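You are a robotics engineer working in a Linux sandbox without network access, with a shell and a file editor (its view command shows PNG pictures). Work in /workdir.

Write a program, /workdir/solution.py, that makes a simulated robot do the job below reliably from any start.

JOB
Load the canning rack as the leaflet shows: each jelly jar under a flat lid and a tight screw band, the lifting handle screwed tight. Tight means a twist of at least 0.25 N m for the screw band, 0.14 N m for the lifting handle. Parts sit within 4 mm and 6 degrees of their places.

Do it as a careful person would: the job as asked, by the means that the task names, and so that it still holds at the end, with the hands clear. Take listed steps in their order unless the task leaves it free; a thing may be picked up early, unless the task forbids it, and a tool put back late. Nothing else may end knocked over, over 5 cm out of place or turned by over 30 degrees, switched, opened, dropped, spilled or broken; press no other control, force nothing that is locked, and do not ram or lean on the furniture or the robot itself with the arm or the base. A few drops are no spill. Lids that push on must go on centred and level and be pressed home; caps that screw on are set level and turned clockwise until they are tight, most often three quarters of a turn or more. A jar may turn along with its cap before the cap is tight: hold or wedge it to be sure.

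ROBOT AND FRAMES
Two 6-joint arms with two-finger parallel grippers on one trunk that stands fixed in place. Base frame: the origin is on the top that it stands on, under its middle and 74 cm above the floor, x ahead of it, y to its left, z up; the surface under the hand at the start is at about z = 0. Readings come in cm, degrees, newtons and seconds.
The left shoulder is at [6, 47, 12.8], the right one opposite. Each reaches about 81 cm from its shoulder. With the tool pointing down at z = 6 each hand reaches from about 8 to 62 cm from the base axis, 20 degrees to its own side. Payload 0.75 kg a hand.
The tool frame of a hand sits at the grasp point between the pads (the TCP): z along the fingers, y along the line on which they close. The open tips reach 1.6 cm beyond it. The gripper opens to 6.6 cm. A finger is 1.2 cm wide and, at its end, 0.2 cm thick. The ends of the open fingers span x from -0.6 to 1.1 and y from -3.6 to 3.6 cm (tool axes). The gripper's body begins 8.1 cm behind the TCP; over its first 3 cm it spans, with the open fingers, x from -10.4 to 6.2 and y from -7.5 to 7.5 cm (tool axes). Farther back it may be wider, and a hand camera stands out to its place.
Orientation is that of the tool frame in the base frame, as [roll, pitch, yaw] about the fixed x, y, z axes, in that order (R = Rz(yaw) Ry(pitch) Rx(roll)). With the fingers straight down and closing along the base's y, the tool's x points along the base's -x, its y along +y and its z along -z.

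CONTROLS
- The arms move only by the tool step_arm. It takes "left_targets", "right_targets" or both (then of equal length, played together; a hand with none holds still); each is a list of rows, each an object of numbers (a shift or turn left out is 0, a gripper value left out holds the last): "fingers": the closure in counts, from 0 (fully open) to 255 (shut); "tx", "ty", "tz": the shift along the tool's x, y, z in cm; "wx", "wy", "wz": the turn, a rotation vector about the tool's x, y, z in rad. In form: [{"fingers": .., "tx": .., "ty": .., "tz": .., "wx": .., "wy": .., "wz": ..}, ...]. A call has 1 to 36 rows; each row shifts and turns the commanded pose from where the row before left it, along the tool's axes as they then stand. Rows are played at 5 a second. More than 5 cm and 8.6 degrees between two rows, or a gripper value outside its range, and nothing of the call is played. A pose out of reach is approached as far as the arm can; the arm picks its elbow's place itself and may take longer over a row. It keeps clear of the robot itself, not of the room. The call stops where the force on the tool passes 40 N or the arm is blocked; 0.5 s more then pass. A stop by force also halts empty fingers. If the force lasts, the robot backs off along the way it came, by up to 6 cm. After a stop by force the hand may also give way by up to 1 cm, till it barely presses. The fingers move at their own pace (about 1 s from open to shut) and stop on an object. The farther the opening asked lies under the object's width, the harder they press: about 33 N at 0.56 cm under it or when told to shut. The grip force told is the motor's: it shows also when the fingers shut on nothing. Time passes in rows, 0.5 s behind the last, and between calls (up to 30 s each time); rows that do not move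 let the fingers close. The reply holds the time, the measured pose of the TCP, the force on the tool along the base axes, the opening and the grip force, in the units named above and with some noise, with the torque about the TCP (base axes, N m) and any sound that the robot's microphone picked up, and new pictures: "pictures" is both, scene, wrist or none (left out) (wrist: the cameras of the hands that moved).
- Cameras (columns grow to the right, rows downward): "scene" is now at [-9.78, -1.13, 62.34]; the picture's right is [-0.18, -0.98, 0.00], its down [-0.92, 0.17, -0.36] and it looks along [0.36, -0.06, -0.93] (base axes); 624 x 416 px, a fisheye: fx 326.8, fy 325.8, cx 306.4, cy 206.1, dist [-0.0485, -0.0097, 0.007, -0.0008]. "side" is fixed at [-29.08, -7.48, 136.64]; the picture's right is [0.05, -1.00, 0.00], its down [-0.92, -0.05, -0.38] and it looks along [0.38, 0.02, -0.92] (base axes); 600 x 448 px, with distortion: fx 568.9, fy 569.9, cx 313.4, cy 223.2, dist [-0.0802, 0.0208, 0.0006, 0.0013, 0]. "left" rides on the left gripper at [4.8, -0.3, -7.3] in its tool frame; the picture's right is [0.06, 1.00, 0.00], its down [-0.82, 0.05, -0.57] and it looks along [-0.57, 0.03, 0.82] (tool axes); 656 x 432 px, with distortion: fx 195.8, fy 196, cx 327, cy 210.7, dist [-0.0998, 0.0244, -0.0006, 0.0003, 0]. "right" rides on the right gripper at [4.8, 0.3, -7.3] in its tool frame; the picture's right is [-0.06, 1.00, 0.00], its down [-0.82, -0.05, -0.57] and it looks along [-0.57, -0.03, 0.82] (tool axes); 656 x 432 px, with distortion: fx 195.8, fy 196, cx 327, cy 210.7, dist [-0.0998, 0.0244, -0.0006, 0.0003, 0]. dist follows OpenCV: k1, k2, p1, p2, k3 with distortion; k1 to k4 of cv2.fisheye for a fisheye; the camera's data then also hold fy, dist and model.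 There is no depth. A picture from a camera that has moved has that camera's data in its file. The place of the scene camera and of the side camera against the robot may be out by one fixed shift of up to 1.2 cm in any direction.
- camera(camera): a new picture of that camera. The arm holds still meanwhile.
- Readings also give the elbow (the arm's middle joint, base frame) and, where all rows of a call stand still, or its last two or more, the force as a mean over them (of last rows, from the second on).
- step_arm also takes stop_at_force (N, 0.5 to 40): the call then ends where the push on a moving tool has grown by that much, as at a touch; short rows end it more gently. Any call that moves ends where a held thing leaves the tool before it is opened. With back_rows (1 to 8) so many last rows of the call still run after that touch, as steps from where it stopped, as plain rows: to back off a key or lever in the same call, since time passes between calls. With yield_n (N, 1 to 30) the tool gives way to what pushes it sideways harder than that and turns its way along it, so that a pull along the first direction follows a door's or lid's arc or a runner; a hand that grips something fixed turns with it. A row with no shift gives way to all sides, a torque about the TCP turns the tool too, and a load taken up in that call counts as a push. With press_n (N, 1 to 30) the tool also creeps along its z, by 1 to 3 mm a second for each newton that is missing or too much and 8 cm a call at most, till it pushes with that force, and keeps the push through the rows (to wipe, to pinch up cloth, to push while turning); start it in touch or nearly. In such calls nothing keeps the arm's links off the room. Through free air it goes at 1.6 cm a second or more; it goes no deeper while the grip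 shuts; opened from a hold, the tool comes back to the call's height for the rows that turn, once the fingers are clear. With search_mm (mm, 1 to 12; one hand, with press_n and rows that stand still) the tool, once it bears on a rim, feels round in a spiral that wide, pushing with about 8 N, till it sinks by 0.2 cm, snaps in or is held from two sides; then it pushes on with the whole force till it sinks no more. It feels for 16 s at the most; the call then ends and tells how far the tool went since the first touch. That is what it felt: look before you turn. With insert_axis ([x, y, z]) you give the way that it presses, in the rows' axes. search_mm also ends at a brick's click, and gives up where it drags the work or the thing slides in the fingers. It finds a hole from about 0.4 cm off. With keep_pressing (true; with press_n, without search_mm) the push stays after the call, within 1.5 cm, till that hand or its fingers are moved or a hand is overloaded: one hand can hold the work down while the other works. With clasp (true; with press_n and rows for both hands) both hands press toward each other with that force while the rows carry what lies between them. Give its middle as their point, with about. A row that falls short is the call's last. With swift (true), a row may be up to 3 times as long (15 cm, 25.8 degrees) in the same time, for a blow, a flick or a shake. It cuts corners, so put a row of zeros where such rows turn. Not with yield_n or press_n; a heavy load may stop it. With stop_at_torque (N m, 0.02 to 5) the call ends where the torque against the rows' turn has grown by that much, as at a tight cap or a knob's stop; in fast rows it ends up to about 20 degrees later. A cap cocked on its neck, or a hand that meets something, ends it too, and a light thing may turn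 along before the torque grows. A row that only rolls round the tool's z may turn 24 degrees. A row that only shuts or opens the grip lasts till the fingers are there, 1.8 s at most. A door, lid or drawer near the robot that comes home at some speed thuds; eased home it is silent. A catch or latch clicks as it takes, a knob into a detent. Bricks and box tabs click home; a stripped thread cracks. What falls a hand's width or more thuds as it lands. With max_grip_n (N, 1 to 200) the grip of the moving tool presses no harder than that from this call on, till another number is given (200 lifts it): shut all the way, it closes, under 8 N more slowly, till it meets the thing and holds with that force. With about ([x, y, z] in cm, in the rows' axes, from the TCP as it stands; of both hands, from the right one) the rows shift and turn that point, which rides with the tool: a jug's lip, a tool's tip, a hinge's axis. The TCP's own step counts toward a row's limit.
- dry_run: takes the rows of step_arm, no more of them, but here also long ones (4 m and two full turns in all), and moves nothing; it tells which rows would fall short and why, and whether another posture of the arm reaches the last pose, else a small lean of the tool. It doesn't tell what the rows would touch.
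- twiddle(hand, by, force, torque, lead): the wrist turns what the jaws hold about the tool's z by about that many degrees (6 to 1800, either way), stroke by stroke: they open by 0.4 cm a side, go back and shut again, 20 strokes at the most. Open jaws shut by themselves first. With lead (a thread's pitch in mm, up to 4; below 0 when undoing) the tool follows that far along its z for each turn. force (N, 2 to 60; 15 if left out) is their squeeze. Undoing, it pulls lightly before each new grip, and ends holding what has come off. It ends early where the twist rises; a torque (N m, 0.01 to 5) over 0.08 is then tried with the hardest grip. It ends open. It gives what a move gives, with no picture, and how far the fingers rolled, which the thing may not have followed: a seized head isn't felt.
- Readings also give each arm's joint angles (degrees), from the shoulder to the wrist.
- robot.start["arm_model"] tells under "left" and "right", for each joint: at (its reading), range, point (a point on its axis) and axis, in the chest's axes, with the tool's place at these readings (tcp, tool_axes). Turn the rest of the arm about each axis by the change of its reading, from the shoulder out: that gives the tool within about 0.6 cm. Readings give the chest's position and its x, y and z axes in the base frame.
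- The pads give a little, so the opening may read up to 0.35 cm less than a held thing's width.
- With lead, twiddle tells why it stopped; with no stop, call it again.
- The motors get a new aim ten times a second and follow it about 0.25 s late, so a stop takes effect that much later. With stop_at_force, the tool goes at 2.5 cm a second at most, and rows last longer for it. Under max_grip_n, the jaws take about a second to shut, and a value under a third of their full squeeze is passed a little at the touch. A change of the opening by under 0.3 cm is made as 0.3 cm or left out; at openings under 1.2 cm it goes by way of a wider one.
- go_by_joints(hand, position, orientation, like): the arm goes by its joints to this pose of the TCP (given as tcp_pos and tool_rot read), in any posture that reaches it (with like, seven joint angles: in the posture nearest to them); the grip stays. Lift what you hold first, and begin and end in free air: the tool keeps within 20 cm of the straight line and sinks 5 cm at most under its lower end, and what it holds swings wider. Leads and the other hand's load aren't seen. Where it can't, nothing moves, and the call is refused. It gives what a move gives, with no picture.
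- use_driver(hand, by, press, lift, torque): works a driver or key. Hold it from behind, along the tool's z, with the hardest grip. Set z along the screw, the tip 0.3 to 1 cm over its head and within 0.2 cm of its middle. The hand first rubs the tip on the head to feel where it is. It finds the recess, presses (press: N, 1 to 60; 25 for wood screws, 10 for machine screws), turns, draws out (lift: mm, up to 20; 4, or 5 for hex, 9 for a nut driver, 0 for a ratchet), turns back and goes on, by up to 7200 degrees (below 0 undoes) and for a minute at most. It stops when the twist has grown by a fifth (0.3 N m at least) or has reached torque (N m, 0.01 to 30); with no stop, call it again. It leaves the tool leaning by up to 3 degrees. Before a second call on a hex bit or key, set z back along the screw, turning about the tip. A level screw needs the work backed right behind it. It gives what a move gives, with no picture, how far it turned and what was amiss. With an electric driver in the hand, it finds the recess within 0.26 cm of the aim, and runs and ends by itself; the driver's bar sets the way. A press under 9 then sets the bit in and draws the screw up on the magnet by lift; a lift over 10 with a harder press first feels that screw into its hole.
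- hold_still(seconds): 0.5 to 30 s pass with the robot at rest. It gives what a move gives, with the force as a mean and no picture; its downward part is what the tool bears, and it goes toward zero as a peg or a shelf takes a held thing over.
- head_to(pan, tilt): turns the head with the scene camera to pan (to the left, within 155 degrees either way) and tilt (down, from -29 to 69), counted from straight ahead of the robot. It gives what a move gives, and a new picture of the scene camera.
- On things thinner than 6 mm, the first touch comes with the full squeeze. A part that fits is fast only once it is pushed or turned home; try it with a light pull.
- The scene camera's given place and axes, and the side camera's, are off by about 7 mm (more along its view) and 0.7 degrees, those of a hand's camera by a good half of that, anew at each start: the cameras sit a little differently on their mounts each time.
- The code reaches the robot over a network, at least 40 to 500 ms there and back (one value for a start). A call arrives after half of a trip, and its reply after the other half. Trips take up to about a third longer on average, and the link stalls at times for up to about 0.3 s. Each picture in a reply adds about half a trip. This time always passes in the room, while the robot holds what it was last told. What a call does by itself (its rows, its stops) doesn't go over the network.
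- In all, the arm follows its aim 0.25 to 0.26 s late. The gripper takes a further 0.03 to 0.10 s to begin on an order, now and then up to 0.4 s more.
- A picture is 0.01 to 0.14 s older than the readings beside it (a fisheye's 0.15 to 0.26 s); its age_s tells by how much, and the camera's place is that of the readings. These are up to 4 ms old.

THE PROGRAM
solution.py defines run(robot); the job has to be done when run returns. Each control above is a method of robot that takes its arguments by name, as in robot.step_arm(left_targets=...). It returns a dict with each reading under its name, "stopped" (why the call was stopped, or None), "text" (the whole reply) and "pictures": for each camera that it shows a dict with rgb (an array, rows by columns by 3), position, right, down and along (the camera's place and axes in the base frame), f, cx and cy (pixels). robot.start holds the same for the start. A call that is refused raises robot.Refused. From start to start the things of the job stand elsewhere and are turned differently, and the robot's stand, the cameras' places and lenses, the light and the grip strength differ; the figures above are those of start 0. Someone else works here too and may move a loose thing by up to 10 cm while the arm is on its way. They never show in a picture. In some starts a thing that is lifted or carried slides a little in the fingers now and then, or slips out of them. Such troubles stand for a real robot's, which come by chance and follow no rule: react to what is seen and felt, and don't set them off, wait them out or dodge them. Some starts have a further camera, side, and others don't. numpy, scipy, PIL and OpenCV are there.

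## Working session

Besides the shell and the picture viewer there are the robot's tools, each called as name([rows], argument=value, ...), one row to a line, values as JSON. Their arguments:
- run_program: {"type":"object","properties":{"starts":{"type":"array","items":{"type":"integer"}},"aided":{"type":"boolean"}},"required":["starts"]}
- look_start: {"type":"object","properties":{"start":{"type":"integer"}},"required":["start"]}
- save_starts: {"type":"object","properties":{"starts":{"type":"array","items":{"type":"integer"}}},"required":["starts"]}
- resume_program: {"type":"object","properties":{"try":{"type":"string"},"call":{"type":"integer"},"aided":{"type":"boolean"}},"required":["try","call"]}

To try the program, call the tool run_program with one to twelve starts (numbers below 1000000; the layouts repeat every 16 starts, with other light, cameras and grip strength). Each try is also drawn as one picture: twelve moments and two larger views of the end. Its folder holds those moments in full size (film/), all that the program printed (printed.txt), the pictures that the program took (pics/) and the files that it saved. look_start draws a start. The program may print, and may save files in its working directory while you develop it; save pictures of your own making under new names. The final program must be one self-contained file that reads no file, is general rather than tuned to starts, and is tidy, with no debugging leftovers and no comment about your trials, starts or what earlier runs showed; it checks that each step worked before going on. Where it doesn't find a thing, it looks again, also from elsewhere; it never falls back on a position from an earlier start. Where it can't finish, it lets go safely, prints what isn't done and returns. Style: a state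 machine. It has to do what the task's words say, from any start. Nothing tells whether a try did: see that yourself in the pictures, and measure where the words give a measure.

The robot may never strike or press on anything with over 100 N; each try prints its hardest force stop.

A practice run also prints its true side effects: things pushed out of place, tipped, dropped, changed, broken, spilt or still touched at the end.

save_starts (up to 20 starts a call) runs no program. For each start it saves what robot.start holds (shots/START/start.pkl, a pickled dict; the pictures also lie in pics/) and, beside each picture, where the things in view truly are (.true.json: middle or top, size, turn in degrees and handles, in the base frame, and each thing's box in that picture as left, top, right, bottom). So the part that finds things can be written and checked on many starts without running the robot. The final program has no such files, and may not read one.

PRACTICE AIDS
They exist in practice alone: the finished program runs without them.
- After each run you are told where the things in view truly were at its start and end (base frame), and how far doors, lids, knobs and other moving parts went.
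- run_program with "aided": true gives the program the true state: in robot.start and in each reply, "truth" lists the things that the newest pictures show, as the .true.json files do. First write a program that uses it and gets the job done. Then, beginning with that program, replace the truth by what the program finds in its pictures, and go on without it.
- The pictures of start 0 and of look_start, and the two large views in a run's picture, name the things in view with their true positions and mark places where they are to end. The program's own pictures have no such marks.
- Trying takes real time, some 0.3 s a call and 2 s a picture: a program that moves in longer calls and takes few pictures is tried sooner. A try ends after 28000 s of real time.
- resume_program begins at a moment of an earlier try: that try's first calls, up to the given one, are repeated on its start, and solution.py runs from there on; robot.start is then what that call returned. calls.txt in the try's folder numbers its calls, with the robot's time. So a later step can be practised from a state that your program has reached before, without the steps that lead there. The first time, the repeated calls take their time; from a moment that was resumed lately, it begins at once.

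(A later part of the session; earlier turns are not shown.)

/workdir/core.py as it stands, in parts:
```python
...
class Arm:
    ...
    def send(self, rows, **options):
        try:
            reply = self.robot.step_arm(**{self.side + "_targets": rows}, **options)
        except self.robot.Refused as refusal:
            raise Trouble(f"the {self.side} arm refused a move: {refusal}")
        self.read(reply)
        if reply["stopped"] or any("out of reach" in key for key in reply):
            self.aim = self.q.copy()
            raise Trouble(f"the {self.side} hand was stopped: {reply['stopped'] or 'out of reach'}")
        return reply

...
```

View /workdir/runs/026_start301/film.png

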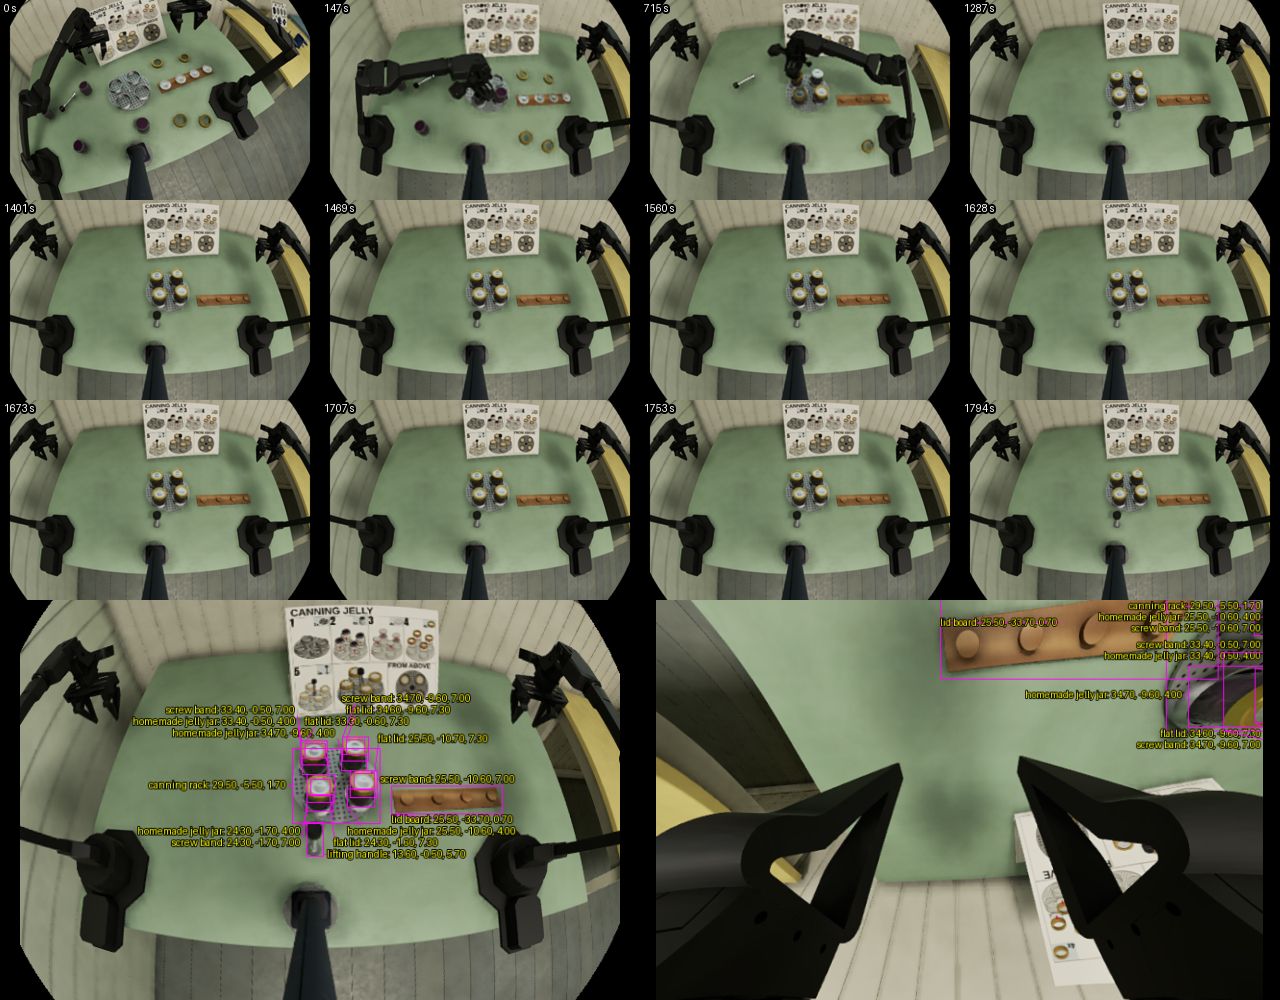

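```bash
cd /workdir; sed -n 285,345p src/f_job.py; cat src/e_room.py
```

```text
            self.room.phantoms.clear()
        return self.choose

    def inspect(self):
        """Checks the place of the rack that was last worked on."""
        kind, number = self.unchecked
        holder = next((arm for arm in self.arms if arm.load is not None), None)
        seen = self.see_part(self.take_over(holder or self.nearest(self.room.place(number))), kind, number)
        self.unchecked, self.number = None, number
        if seen is None:
            self.tight.discard((kind, number))
            self.thing = self.room.racked.pop((kind, number), None)
            if self.thing is not None:
                raise Trouble(f"the {kind.name} is not in its place")
        elif kind is LID and gap(seen.p, self.room.part(JAR, number).p) > 0.33:
            del self.room.racked[kind, number]
            seen.astray = True
            self.room.update([seen], [])
        elif seen.p[2] > SEAT_Z[kind] + 0.25:
            self.tight.discard((kind, number))
        return self.choose

    # ------------------------------------------------------------ states: what to do next

    def choose(self):
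        """Picks the next step in the leaflet's order."""
        if self.unchecked:
            return self.inspect
        for arm in self.arms:
            if arm.load is not None:
                self.take_over(arm)
                return self.deliver
        for kind in LEAFLET_ORDER:
            slack = [number for number in self.slack(kind) if (kind, number) in self.room.racked]
            for number in slack:
                self.thing, self.number = self.room.part(kind, number), number
                if kind is HANDLE or (self.thing.p[2] > SEAT_Z[BAND] + 0.17 and self.rounds[number] < 2):
                    return self.take_hold
            if self.room.empty(kind):
                return self.assign(kind)
            if slack:
                self.number = slack[self.troubles % len(slack)]
                return self.tighten_band
        return self.finish

    def slack(self, kind):
        """The places where a part of this kind is yet to be screwed tight."""
        return [number for number in kind.places if kind in SCREWED and (kind, number) not in self.tight]

    def setters(self, kind, number):
        """The arms that can set a part on a place of the rack."""
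        target = Thing(kind, at_height(self.room.place(number), TOUCH_Z[kind]))
        able = [arm for arm in self.arms if self.room.can_grip(arm, target)]
        return able or [self.nearest(target.p)]

    def assign(self, kind):
        """Pairs a loose part with an empty place, so that few parts have to change hands."""
        things, empty = self.room.loose(kind), self.room.empty(kind)
        if not things:
            raise Trouble(f"no {kind.name} is to be seen")
        things = [thing for thing in things if thing.astray] or things


# ---------------------------------------------------------------- room to move

def block(front, rear, step):
    """Points on the skin of a block between two rectangles, each given as z, x0, x1, y0, y1."""
    points = []
    for t in np.linspace(0, 1, int(abs(front[0] - rear[0]) / step) + 2):
        z, x0, x1, y0, y1 = np.array(front) * (1 - t) + np.array(rear) * t
        xs, ys = (np.linspace(low, high, int((high - low) / step) + 2) for low, high in ((x0, x1), (y0, y1)))
        points += [(x, y, z) for x in xs for y in ys if t in (0, 1) or x in xs[[0, -1]] or y in ys[[0, -1]]]
    return np.array(points)


FINGER = np.r_[block((1.6, -0.28, 0.82, 0, 0.25), (-2.4, -1.6, 1.75, 0.3, 2.0), 0.6),
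               block((-2.4, -1.6, 1.75, 0.3, 2.0), (-4.5, -2.5, 2.5, 0.4, 2.8), 1.1),
               block((-4.5, -2.5, 2.5, 0.4, 2.8), (-7.4, -2.2, 2.2, 0.4, 2.7), 1.5)]
BODY = np.r_[block((-7.4, -2.8, 2.8, -7.5, 7.5), (-10, -2.8, 2.8, -7.5, 7.5), 1.6),
             block((-7.1, 2.8, 6.2, -1.4, 1.4), (-9.4, 2.8, 6.2, -1.4, 1.4), 1.3),
             block((-8.6, -4.2, 1.5, -2.4, 2.4), (-13.5, -4.2, 1.5, -2.4, 2.4), 2.5),
             block((-9.8, -11.3, -9, -2.6, 2.6), (-13.5, -9, -4, -2.6, 2.6), 1.5),
             block((-13.5, -3, 3, -3, 3), (-23, -3, 3, -3, 3), 2.5)]


@lru_cache
def hand_shape(opening):
    finger = FINGER + [0, opening / 2, 0]
    return np.r_[finger, finger * [1, -1, 1], BODY]


def arm_shape(arm, p, R, opening=FULL_OPENING):
    """Points on the skin of a hand in a pose, and of its forearm."""
    q = arm.model.joints(p, R)
    elbow = arm.shoulder + UPPER_ARM * (rot_z(q[0]) @ rot_y(q[1] + UPPER_BEND))[:, 2]
    forearm = np.linspace(p - HAND * R[:, 2], elbow, 10)[:, None] + 3.3 * CIRCLE @ (rot_z(q[0]) @ rot_y(q[1] + q[2])).T
    return np.r_[p + hand_shape(opening) @ R.T, forearm.reshape(-1, 3)]


def outline_of(thing):
    """Points round both ends and the middle of a part."""
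    ring = thing.kind.radius * CIRCLE @ turn_onto(UP, thing.axis).T
    return np.concatenate([thing.p + thing.axis * thing.kind.height * t + ring for t in (0, 0.5, 1)])


def columns_of(thing):
    """Upright cylinders (x, y, radius, top) that enclose a part."""
    kind, tilt = thing.kind, np.sin(lean(thing.axis))
    along = np.linspace(kind.height, 0, int(kind.height * tilt / 1.5) + 1 + thing.astray)
    return [(*point[:2], kind.radius, point[2] + kind.radius * tilt) for point in thing.p + along[:, None] * thing.axis]


def distance_to(points, columns):
    """The least distance, up to 4, of some points from some upright cylinders."""
    low, high = points.min(axis=0) - 4, points.max(axis=0) + 4
    centres, radii = columns[:, :2], columns[:, 2:3]
    near = columns[np.all((centres + radii > low[:2]) & (centres - radii < high[:2]), axis=1) & (columns[:, 3] > low[2])]
    beside = np.hypot(points[:, None, 0] - near[:, 0], points[:, None, 1] - near[:, 1]) - near[:, 2]
    return float(np.maximum(beside, points[:, None, 2] - near[:, 3]).min(initial=4.0))


def hold_of(kind, pitch=0.0):
    """How an upright part sits in a hand that takes it from above at this pitch, in the tool frame."""
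    axis = facing(0, pitch).T @ UP
    return Thing(kind, [kind.offset, 0, PAD_Z] - axis * (kind.grip - PAD_Z), axis)


def pose_for(load, point, heading):
    """The pose of a hand whose load stands upright with its underside at point."""
    R = facing(heading)
    R = turn_onto(R @ load.axis, UP) @ R
    return point - R @ load.p, R


def entry_of(kind, p, R):
    """Where the fingers of a grip from above are drawn back just clear of the part."""
    return p + R[:, 2] * (kind.height - kind.grip + TIP + 0.7) / R[2, 2]


def side_pose(point, heading, elevation):
    """The pose in which the pads pinch point, the fingers coming in along heading and sloping down."""
    R = facing(heading, elevation - np.pi / 2)
    return point - R @ [PAD_X, 0, PAD_Z], R


def way_in(p, R):
    """The poses by which a slanting hand comes to a grip: high behind it, behind it, at it."""
    return [(p - 6 * R[:, 2] + 8 * UP, R), (p - 6 * R[:, 2], R), (p - 3 * R[:, 2], R), (p, R)]


def pinches(thing):
    """All ways to pinch a part: the point between the pads, the hand's directions across and along, and the width."""
    kind, level = thing.kind, unit(np.cross(thing.axis, UP) + [1e-9, 0, 0])
    for outward in (from_vector(thing.axis * turn) @ level for turn in np.arange(0, 360, 15) * DEG):
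        for height, width, least, most in ANY_GRIPS[kind] if abs(outward[2]) < 0.3 else ():
            for slant in (slant for slant in range(-174, 181, 6) if least <= abs(slant) <= most):
                yield thing.p + height * thing.axis, outward, from_vector(outward * slant * DEG) @ -thing.axis, width
        for across in (thing.axis, -thing.axis) if kind in (LID, BAND) and abs(thing.axis[2]) < 0.6 else ():
            yield thing.middle + (kind.radius - 0.7) * outward, across, -outward, kind.height


def laying(load):
    """How a load is laid on the table as upright as the hand allows: the tilt that is left in degrees, the direction
    in the tool frame that then points up, and the height of the TCP."""
    turn, outline = unit(to_vector(turn_onto(load.axis, -UP)) + 1e-9), outline_of(load)
    for tilt in (0, *TOPPLING) if load.kind in (LID, BAND) else (0, 90):
        up = from_vector(turn * tilt * DEG) @ load.axis
        resting, clear = -(outline @ up).min(), 0.6 - (BODY @ up).min()
        if clear - resting < 2.3 * (tilt in TOPPLING) and up[2] < 0:
            return tilt, up, max(resting, clear)
    return 180, -UP, outline[:, 2].max()


def laid(load, point, heading):
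    """The pose of a hand as it lays its load on point."""
    _, up, height = laying(load)
    R = turn_onto(facing(heading) @ up, UP) @ facing(heading)
    return at_height(point - R @ load.middle, height), R


def any_grips(thing):
    """Poses in which a hand could take a part however it lies, with their widths; those that help most come first."""
    floor, grips = max(outline_of(thing)[:, 2].min(), 0) + (-0.2 if thing.kind is LID else 0.2), []
    for point, across, along, width in pinches(thing):
        if lean(-along) < 72 * DEG:
            R = np.c_[np.cross(across, along), across, along]
            p = point - R @ [PAD_X, 0, 0.8]
            short = floor - p[2] - (hand_shape(opening_for(width)) @ R[2]).min()
            if short < 0.85:
                p = p + max(short, 0) * UP
                tilt, up, _ = laying(thing.relative(p, R))
                cost = tilt / 60 + 1.5 * (tilt > 70) + 0.5 * (lean(-along) ** 2 + lean(-up) ** 2) + 4 * abs(across[2])
                grips.append((cost + 0.5 * (width == thing.kind.height), p, R, width))
    return sorted(grips, key=lambda grip: grip[0])


def opening_for(width):
    return min(width + 1.4, FULL_OPENING)


def approach(thing, p, R):
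    """The poses by which a hand comes to a part however it lies: above, then just clear of it."""
    entry = p - (thing.kind.radius + 1.8) * R[:, 2]
    return at_height(entry, max(entry[2] + 4, 13)), entry


class Room:
    """What stands on the table and in the rack, and how the hands get at it."""

    MAST = [(0, 0, 5.6, 5.5), (0, 0, 4.3, 13), (-2, 0, 3.2, 35), (-6, 0, 4, 60)]

    def __init__(self, calibration, arms):
        self.calibration, self.arms = calibration, arms
        self.scenery, self.things, self.guesses, self.racked = [], [], [], {}
        self.phantoms, self.mishaps, self.upset = [], [], set()

    # ------------------------------------------------------------ what is where

    def place(self, number):
        return self.calibration.rack if number == STUD else self.calibration.cup(number)

    def record(self, number, thing):
        self.racked[thing.kind, number] = thing.relative(self.calibration.rack, rot_z(self.calibration.rack_turn))

    def part(self, kind, number):
        return self.racked[kind, number].carried(self.calibration.rack, rot_z(self.calibration.rack_turn))

    def parts(self):
        return self.things + [self.part(*key) for key in self.racked]

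    def loose(self, kind):
        return [thing for thing in self.things if thing.kind is kind]

    def empty(self, kind):
        return [number for number in kind.places if (kind, number) not in self.racked]

    def due(self, kind):
        """How many parts of a kind must still be on the table."""
        return max(len(self.empty(kind)) - sum(arm.load is not None and arm.load.kind is kind for arm in self.arms), 0)

    def missing(self):
        return [kind for kind in LEAFLET_ORDER if len(self.loose(kind)) < self.due(kind)]

    def find(self, view, centre, half):
        """What looks like loose parts in a view, leaving out the robot, the rack and the leaflet."""
        rack, blind = self.calibration.rack, view.blind.copy()
        screens = self.MAST[:2] + [(*rack[:2], PLATE_R + 0.5, CUP_Z)] + [column for column in self.scenery if column[3] > 1]
        screens += [column for key in self.racked for column in columns_of(self.part(*key))]
        for x, y, _ in (arm.shoulder for arm in self.arms):
            screens += [(x, y, 10.8, 2), (x, y, 6, 9), (x, y, 3.5, 16), (x - 12, y, 6, 6), (x - 17, y, 6, 6)]
        for x, y, radius, top in screens:
            view.hide(np.r_[radius * CIRCLE, radius * CIRCLE + top * UP] + [x, y, 0])
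        found, view.blind = find_things(view, centre, half), blind
        return [thing for thing in found if all(gap(thing.middle, screen) > screen[2] + 0.5 for screen in screens)]

    def update(self, found, doubted):
        """Takes in the parts found in a view; doubted ones that were not found stay only while some are missing."""
        for thing in doubted:
            thing.score, thing.looks = 0.0, 0
        things = found + [thing for thing in self.things
                          if all(gap(thing.middle, new.middle) > (4 if new.kind is thing.kind else 2.5) for new in found)]
        self.things = sorted(things, key=lambda thing: -bool(thing.looks) - thing.score)
        self.things = [thing for kind in LEAFLET_ORDER for thing in self.loose(kind)[:self.due(kind)]]

    def survey(self, view):
        """Takes stock from a view of the whole table."""
        self.scenery = find_scenery(view, self.calibration.rack)
        for arm in self.arms:
            view.hide(arm.p + 1.15 * hand_shape(FULL_OPENING) @ arm.R.T)
        self.guesses = self.find(view, np.add(TABLE_HIGH, TABLE_LOW) / 2, np.subtract(TABLE_HIGH, TABLE_LOW) / 2 + 4)
        found = [thing for thing in distinct(self.guesses) if thing.score > LEAST_GUESS[thing.kind]
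                 and not any(other.kind is thing.kind and gap(other.middle, thing.middle) < 2 for other in self.phantoms)]
        self.update(found, self.things)

    def refresh(self, view, centre):
        """Measures the loose parts round centre in the view of a hand, and returns them."""
        known = [thing for thing in self.things if gap(thing.middle, centre) < 14 and view.shows(thing)]
        self.guesses = self.find(view, centre, 18)
        located = [(locate(view, guess), guess in known) for guess in self.guesses + known]
        seen = distinct(thing for thing, expected in located if thing and (expected or thing.score > 0.76))
        self.update(seen, known)
        return [thing for thing in seen if thing in self.things]

    def suspects(self, kind):
        """Where the last view hinted at a part of a kind that is not accounted for."""
        guesses = [guess for guess in self.guesses if guess.kind is kind and guess.score > 0.45 * LEAST_GUESS[kind]
                   and all(gap(guess.middle, thing.middle) > 3 for thing in self.things)]
        return [guess.middle for guess in distinct(guesses)[:3]]

    def screen(self, view):
        """Tells a view what the parts in the rack hide from it."""
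        view.screens = [(x, y, radius - 0.1, top - 0.3) for key in self.racked for x, y, radius, top in columns_of(self.part(*key))]
        return view

    def examine(self, views, kind, centre, leniency):
        """Takes in the parts of a kind that views from all round centre show, however they lie."""
        racked, loose = [self.part(*key) for key in self.racked if key[0] is kind], []
        for thing in find_anyhow([self.screen(view) for view in views], kind, centre, leniency):
            number = min(kind.places, key=lambda number: gap(self.place(number), thing.p))
            if number in self.empty(kind) and self.is_seated(thing, number):
                self.record(number, Thing(kind, thing.p))
            elif all(np.linalg.norm(thing.middle - other.middle) > (4 if kind is JAR else 1.2) for other in racked):
                thing.looks = thing.looks if gap(thing.middle, centre) < 4.5 else 1
                loose.append(self.at_rest(thing))
        self.update(loose, [])

    def is_seated(self, thing, number):
        kind = thing.kind
        if kind in BELOW and (BELOW[kind], number) not in self.racked:
            return False
        axis = self.part(JAR, number).p if kind in BELOW else self.place(number)
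        return (lean(thing.axis) < 6 * DEG and gap(thing.p, axis) < (0.3 if kind is LID else 0.6)
                and SEAT_Z[kind] - 0.4 < thing.p[2] < TOUCH_Z[kind] + 0.3)

    def at_rest(self, thing):
        """A part put exactly as it rests on the table or on a peg, if it nearly is so; else it is astray."""
        kind, neighbour = thing.kind, distance_to(outline_of(thing) * [1, 1, 0], self.columns(thing.middle)) <= 0
        slack = 6 if neighbour and thing.middle[2] > kind.height / 2 else 14
        rests = [(UP, z + kind.height / 2) for z in (LID_RESTS if kind is LID else [0])] + [(-UP, kind.height / 2)]
        rests += [(unit(thing.axis * [1, 1, 0] + 1e-9), kind.radius)] * (kind in (JAR, HANDLE))
        for axis, z in rests if gap(thing.middle, self.calibration.rack) > PLATE_R + 1 else ():
            if axis @ thing.axis > np.cos(slack * DEG) and abs(thing.middle[2] - z) < 0.25 + slack / 50:
                return thing.moved(at_height(thing.middle, z), axis)
        thing.astray = True
        return thing

    # ------------------------------------------------------------ what is in the way

    def columns(self, ignore=None):
        """All that is in the way, but for the parts round the point ignore."""
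        rack = self.calibration.rack
        columns = self.MAST + self.scenery + [(*rack[:2], PLATE_R, PLATE_Z), (*rack[:2], 0.9, STUD_Z)]
        columns += [(*self.place(number)[:2], CUP_R + 0.2, CUP_Z) for number in CUPS]
        columns += [(*arm.shoulder[:2], *size) for arm in self.arms for size in ((10.2, 2.5), (8.5, 21))]
        for thing in self.parts():
            if ignore is None or gap(thing.middle, ignore) > 2:
                columns += columns_of(thing)
        return np.array(columns)

    def ceiling(self):
        """The height above which a hand passes over all parts, even over a lost one that lies on others."""
        lost = any(kind in self.upset for kind in self.missing())
        return max([JAR.height + PLATE_Z + 5.5 * lost] + [column[3] for thing in self.parts() for column in columns_of(thing)])

    def clearance(self, arm, poses, ignore=None, load=None, opening=FULL_OPENING):
        """How close an arm, and a load given in the frame of its hand, come to anything in these poses."""
        columns, least = self.columns(ignore), np.inf
        for p, R in poses:
            shape = arm_shape(arm, p, R, opening)
            shape = shape if load is None else np.r_[shape, outline_of(load.carried(p, R))]
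            least = min(least, distance_to(shape, columns), p[2] + (BODY @ R[2]).min(), max(WALL_Y - np.abs(shape[:, 1]).max(), 0.3))
        return least

    def dislike(self, p, R):
        """How much a pose is like those that a hand was bound for when something went wrong."""
        return sum(np.exp(-(angle_between(R, other_R) / (25 * DEG)) ** 2)
                   for other_p, other_R in self.mishaps if gap(p, other_p) < 9)

    # ------------------------------------------------------------ plans

    def plan_heading(self, arm, load, point, liked=0.0, spare=0.0):
        """Score and heading of the best pose in which a load stands at point; liked counts from the arm's bearing."""
        options, bearing = [], arm.bearing(point)
        for turn in np.arange(-165, 166, 15) * DEG:
            p, R = pose_for(load, point, bearing + turn)
            entry = entry_of(load.kind, p, R)
            if arm.reaches(p, R) and arm.reaches(entry + spare * towards(bearing), R):
                room = self.clearance(arm, [(p, R), (entry, R), (entry + 5 * UP, R)], point)
                if room > 0.2 + spare / 2:
                    options.append((min(room, 2.5) - 0.3 * abs(turn - liked) - self.dislike(p, R), bearing + turn))
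        return max(options, default=None)

    def can_grip(self, arm, thing, spare=0.5):
        """Whether the hand can take a part with its fingers straight down."""
        return self.plan_heading(arm, hold_of(thing.kind), thing.p, spare=spare) is not None

    def plan_grip(self, arm, thing, liked=0.0):
        """The pose in which to take an upright part from above, leaning only if there is little room."""
        options = []
        for pitch in np.array([0, 10, -10, 20, -20, 28, -28]) * DEG:
            hold = hold_of(thing.kind, pitch)
            plan = self.plan_heading(arm, hold, thing.p, liked, spare=0.5 if pitch else 0)
            if plan:
                options.append((plan[0] - 3 * abs(pitch) - bool(pitch), pose_for(hold, thing.p, plan[1])))
                if options[-1][0] > 0.3:
                    break
        return max(options, key=lambda option: option[0])[1] if options else None

    def free_spots(self, kind, arms):
        """Places on the table for a part within reach of these arms, the roomiest first."""
        columns = self.columns()
        spots = np.mgrid[4:42:1.0, -45:45:1.0].reshape(2, -1).T
        radii = np.array([np.linalg.norm(spots - arm.shoulder[:2], axis=1) for arm in arms])
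        room = (np.linalg.norm(spots[:, None] - columns[:, :2], axis=2) - columns[:, 2]
                - np.clip(columns[:, 3] - 3, 0, 6) * 0.3).min(axis=1) - kind.radius
        score = np.minimum(room, 9) - 0.3 * np.maximum(radii.max(axis=0) - 48, 0) - 0.3 * np.maximum(12 - spots[:, 0], 0)
        usable = (room > 0.5) & (radii.min(axis=0) > 22) & (radii.max(axis=0) < 58)
        return [Thing(kind, at_height(spots[k], 0)) for k in np.argsort(-score) if usable[k]][:90]

    def plan_relay(self, arm, taker):
        """A spot, and a heading, at which arm sets its load down for taker."""
        for spot in self.free_spots(arm.load.kind, [arm, taker]):
            plan = self.can_grip(taker, spot) and self.plan_heading(arm, arm.load, spot.p, spare=0.5)
            if plan:
                return spot, plan[1]
        return None

    def side_grips(self, arm, point, headings, elevations, sweep):
        """Slanting grips on point that stay clear while turned by sweep either way: room, heading, elevation."""
        grips = []
        for heading in headings:
            for elevation in elevations:
                poses = [side_pose(point, heading - sweep, elevation)] + way_in(*side_pose(point, heading + sweep, elevation))
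                if all(arm.reaches(*pose) for pose in poses):
                    grips.append((self.clearance(arm, poses, point), heading, elevation))
        return [grip for grip in grips if grip[0] > 0.3]

    def plan_two_hands(self, axis):
        """Which arm holds the jar at axis and which turns its band, each with its heading and elevation."""
        low, high, best = at_height(axis, HOLD_Z), at_height(axis, TURN_Z), (-np.inf, None)
        for holder, turner in (self.arms, self.arms[::-1]):
            holds = self.side_grips(holder, low, np.arange(0, 360, 10) * DEG, np.array([19, 23, 27, 32]) * DEG, 0)
            turns = holds and self.side_grips(turner, high, turner.bearing(axis) + np.arange(-70, 71, 10) * DEG,
                                              np.array([45, 55, 65, 75]) * DEG, SWEEP)
            shapes = [arm_shape(holder, *side_pose(low, *hold[1:]), 5.8) for hold in holds]
            for turn_room, heading, elevation in turns:
                poses = [side_pose(high, heading + side, elevation) for side in (-SWEEP, SWEEP)]
                tree = cKDTree(np.concatenate([arm_shape(turner, *pose, 5.8) for pose in poses]))
                cost = 0.2 * abs(elevation - 58 * DEG) + 0.4 * self.dislike(*poses[1])
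                for (hold_room, *hold), shape in zip(holds, shapes):
                    rooms = np.minimum([hold_room, turn_room, tree.query(shape, distance_upper_bound=3)[0].min() - 0.1], 2)
                    score = rooms.min() + 0.2 * rooms.mean() - cost - 0.4 * self.dislike(*side_pose(low, *hold))
                    if rooms.min() > 0.15 and score > best[0]:
                        best = score, ((holder, *hold), (turner, heading, elevation))
        return best[1]

    def plan_any_grip(self, thing):
        """The arm, pose and width with which to take a part however it lies."""
        best = -np.inf, None
        for cost, p, R, width in any_grips(thing):
            above, entry = approach(thing, p, R)
            for arm in (arm for arm in self.arms if 1.5 - cost > best[0] and arm.reaches(p, R) and arm.reaches(entry, R)):
                ways = ([(p + 0.5 * UP, R)], [(point, R) for point in (p - 1.6 * R[:, 2], entry, above, p + 3 * UP, p + 8 * UP)])
                rooms = np.minimum([self.clearance(arm, way, thing.middle, opening=opening_for(width)) for way in ways], 1.5)
                score = rooms.mean() - 4 * max(0.15 - rooms.min(), 0) - cost - 1.5 * self.dislike(p, R) - 0.01 * gap(p, arm.shoulder)
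                if rooms.min() > -0.25 and score > best[0]:
                    best = score, (arm, p, R, width)
        return best[1]

    def layings(self, arm, taker):
        """Spots, and headings, at which arm can lay down a load that it holds anyhow, for taker; the best first."""
        load = arm.load
        for spot in self.free_spots(load.kind, [arm, taker]):
            options = []
            for turn in np.arange(-165, 166, 15) * DEG if self.can_grip(taker, spot) else ():
                p, R = laid(load, spot.p, arm.bearing(spot.p) + turn)
                poses = way_in(p, R) + [(p + 9 * UP, R)]
                if all(arm.reaches(*pose) for pose in poses):
                    room, q = self.clearance(arm, poses, load=load), arm.model.joints(p, R)
                    cost = 0.5 * abs(q[3]) + 0.1 * abs(q[5]) + 0.3 * q[4] + self.dislike(p, R)
                    options += [(min(room, 2) - cost, arm.bearing(spot.p) + turn)] if room > 0.5 else []
            yield from ((spot, heading) for _, heading in sorted(options, reverse=True))

    def plan_laying(self, arm, taker):
        """The best laying after which a part that cannot be stood up at once can be gripped in a better way."""
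        tilt, fallback = laying(arm.load)[0], None
        for spot, heading in islice(self.layings(arm, taker), 50):
            thing, fallback = arm.load.carried(*laid(arm.load, spot.p, heading)), fallback or (spot, heading)
            grip = tilt >= 90 and self.plan_any_grip(thing)
            if tilt < 90 or (grip and laying(thing.relative(*grip[1:3]))[0] < tilt):
                return spot, heading
        return fallback
```

```bash
cd /workdir; sed -n 660,756p runs/026_start301/calls.txt | tr '\n' ';' | sed 's/step_arm/sa/g'; echo; ls runs/026_start301/pics/*.png | tail -70 | xargs -n1 basename | tr '\n' ' '
```

```text
660 1151.2 s sa;661 1152.5 s sa;662 1154.7 s sa;663 1159.3 s sa;664 1160.1 s sa;665 1161.3 s sa;666 1163.5 s sa;667 1165.6 s sa;668 1172.6 s sa;669 1178.0 s sa;670 1178.8 s sa;671 1184.5 s sa;672 1190.3 s sa;673 1191.1 s sa;674 1193.6 s sa;675 1194.4 s sa;676 1197.0 s sa;677 1197.8 s sa;678 1200.3 s sa;679 1201.1 s sa;680 1203.4 s sa;681 1204.2 s sa;682 1206.7 s sa;683 1207.5 s sa;684 1215.3 s sa;685 1217.7 s sa;686 1219.3 s sa;687 1221.6 s sa;688 1222.4 s sa;689 1223.5 s sa;690 1224.5 s sa;691 1225.5 s sa;692 1226.5 s sa;693 1227.6 s sa;694 1228.6 s sa;695 1229.6 s sa;696 1230.4 s sa;697 1231.8 s sa;698 1233.1 s sa;699 1235.7 s sa;700 1243.6 s sa;701 1250.6 s sa;702 1252.2 s sa;703 1253.0 s sa;704 1254.1 s sa;705 1255.2 s sa;706 1256.2 s sa;707 1257.2 s sa;708 1258.2 s sa;709 1259.2 s sa;710 1260.2 s sa;711 1261.2 s sa;712 1262.2 s sa;713 1263.0 s sa;714 1263.9 s sa;715 1265.5 s sa;716 1267.7 s sa;717 1269.3 s sa;718 1276.0 s sa;719 1280.3 s sa;720 1281.1 s sa;721 1285.7 s sa;722 1286.8 s head_to;723 1291.8 s sa;724 1292.6 s sa;725 1297.3 s sa;726 1298.4 s head_to;727 1303.2 s sa;728 1304.0 s sa;729 1308.7 s sa;730 1309.8 s head_to;731 1314.6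 s sa;732 1315.4 s sa;733 1320.2 s sa;734 1321.3 s head_to;735 1326.1 s sa;736 1326.9 s sa;737 1331.5 s sa;738 1332.7 s head_to;739 1337.5 s sa;740 1338.3 s sa;741 1342.9 s sa;742 1344.0 s head_to;743 1349.0 s sa;744 1349.8 s sa;745 1354.5 s sa;746 1355.6 s head_to;747 1360.5 s sa;748 1361.3 s sa;749 1365.9 s sa;750 1367.0 s head_to;751 1371.9 s sa;752 1372.7 s sa;753 1377.3 s sa;754 1378.5 s head_to;755 1383.3 s sa;756 1384.1 s sa;
819_scene.png 821_right.png 823_scene.png 825_right.png 827_scene.png 829_right.png 831_scene.png 833_right.png 835_scene.png 837_right.png 839_scene.png 841_right.png 843_scene.png 845_right.png 847_scene.png 849_right.png 851_scene.png 853_right.png 855_scene.png 857_right.png 859_scene.png 861_right.png 863_scene.png 865_right.png 867_scene.png 869_right.png 871_scene.png 873_right.png 875_scene.png 877_right.png 879_scene.png 881_right.png 883_scene.png 885_right.png 887_scene.png 889_right.png 891_scene.png 893_right.png 895_scene.png 897_right.png 899_scene.png 901_right.png 903_scene.png 905_right.png 907_scene.png 909_right.png 911_scene.png 913_right.png 915_scene.png 917_right.png 919_scene.png 921_right.png 923_scene.png 925_right.png 927_scene.png 929_right.png 931_scene.png 933_right.png 935_scene.png 937_right.png 939_scene.png 941_right.png 943_scene.png 945_right.png 947_scene.png 949_right.png 951_scene.png 953_right.png 955_scene.png 957_right.png 
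```

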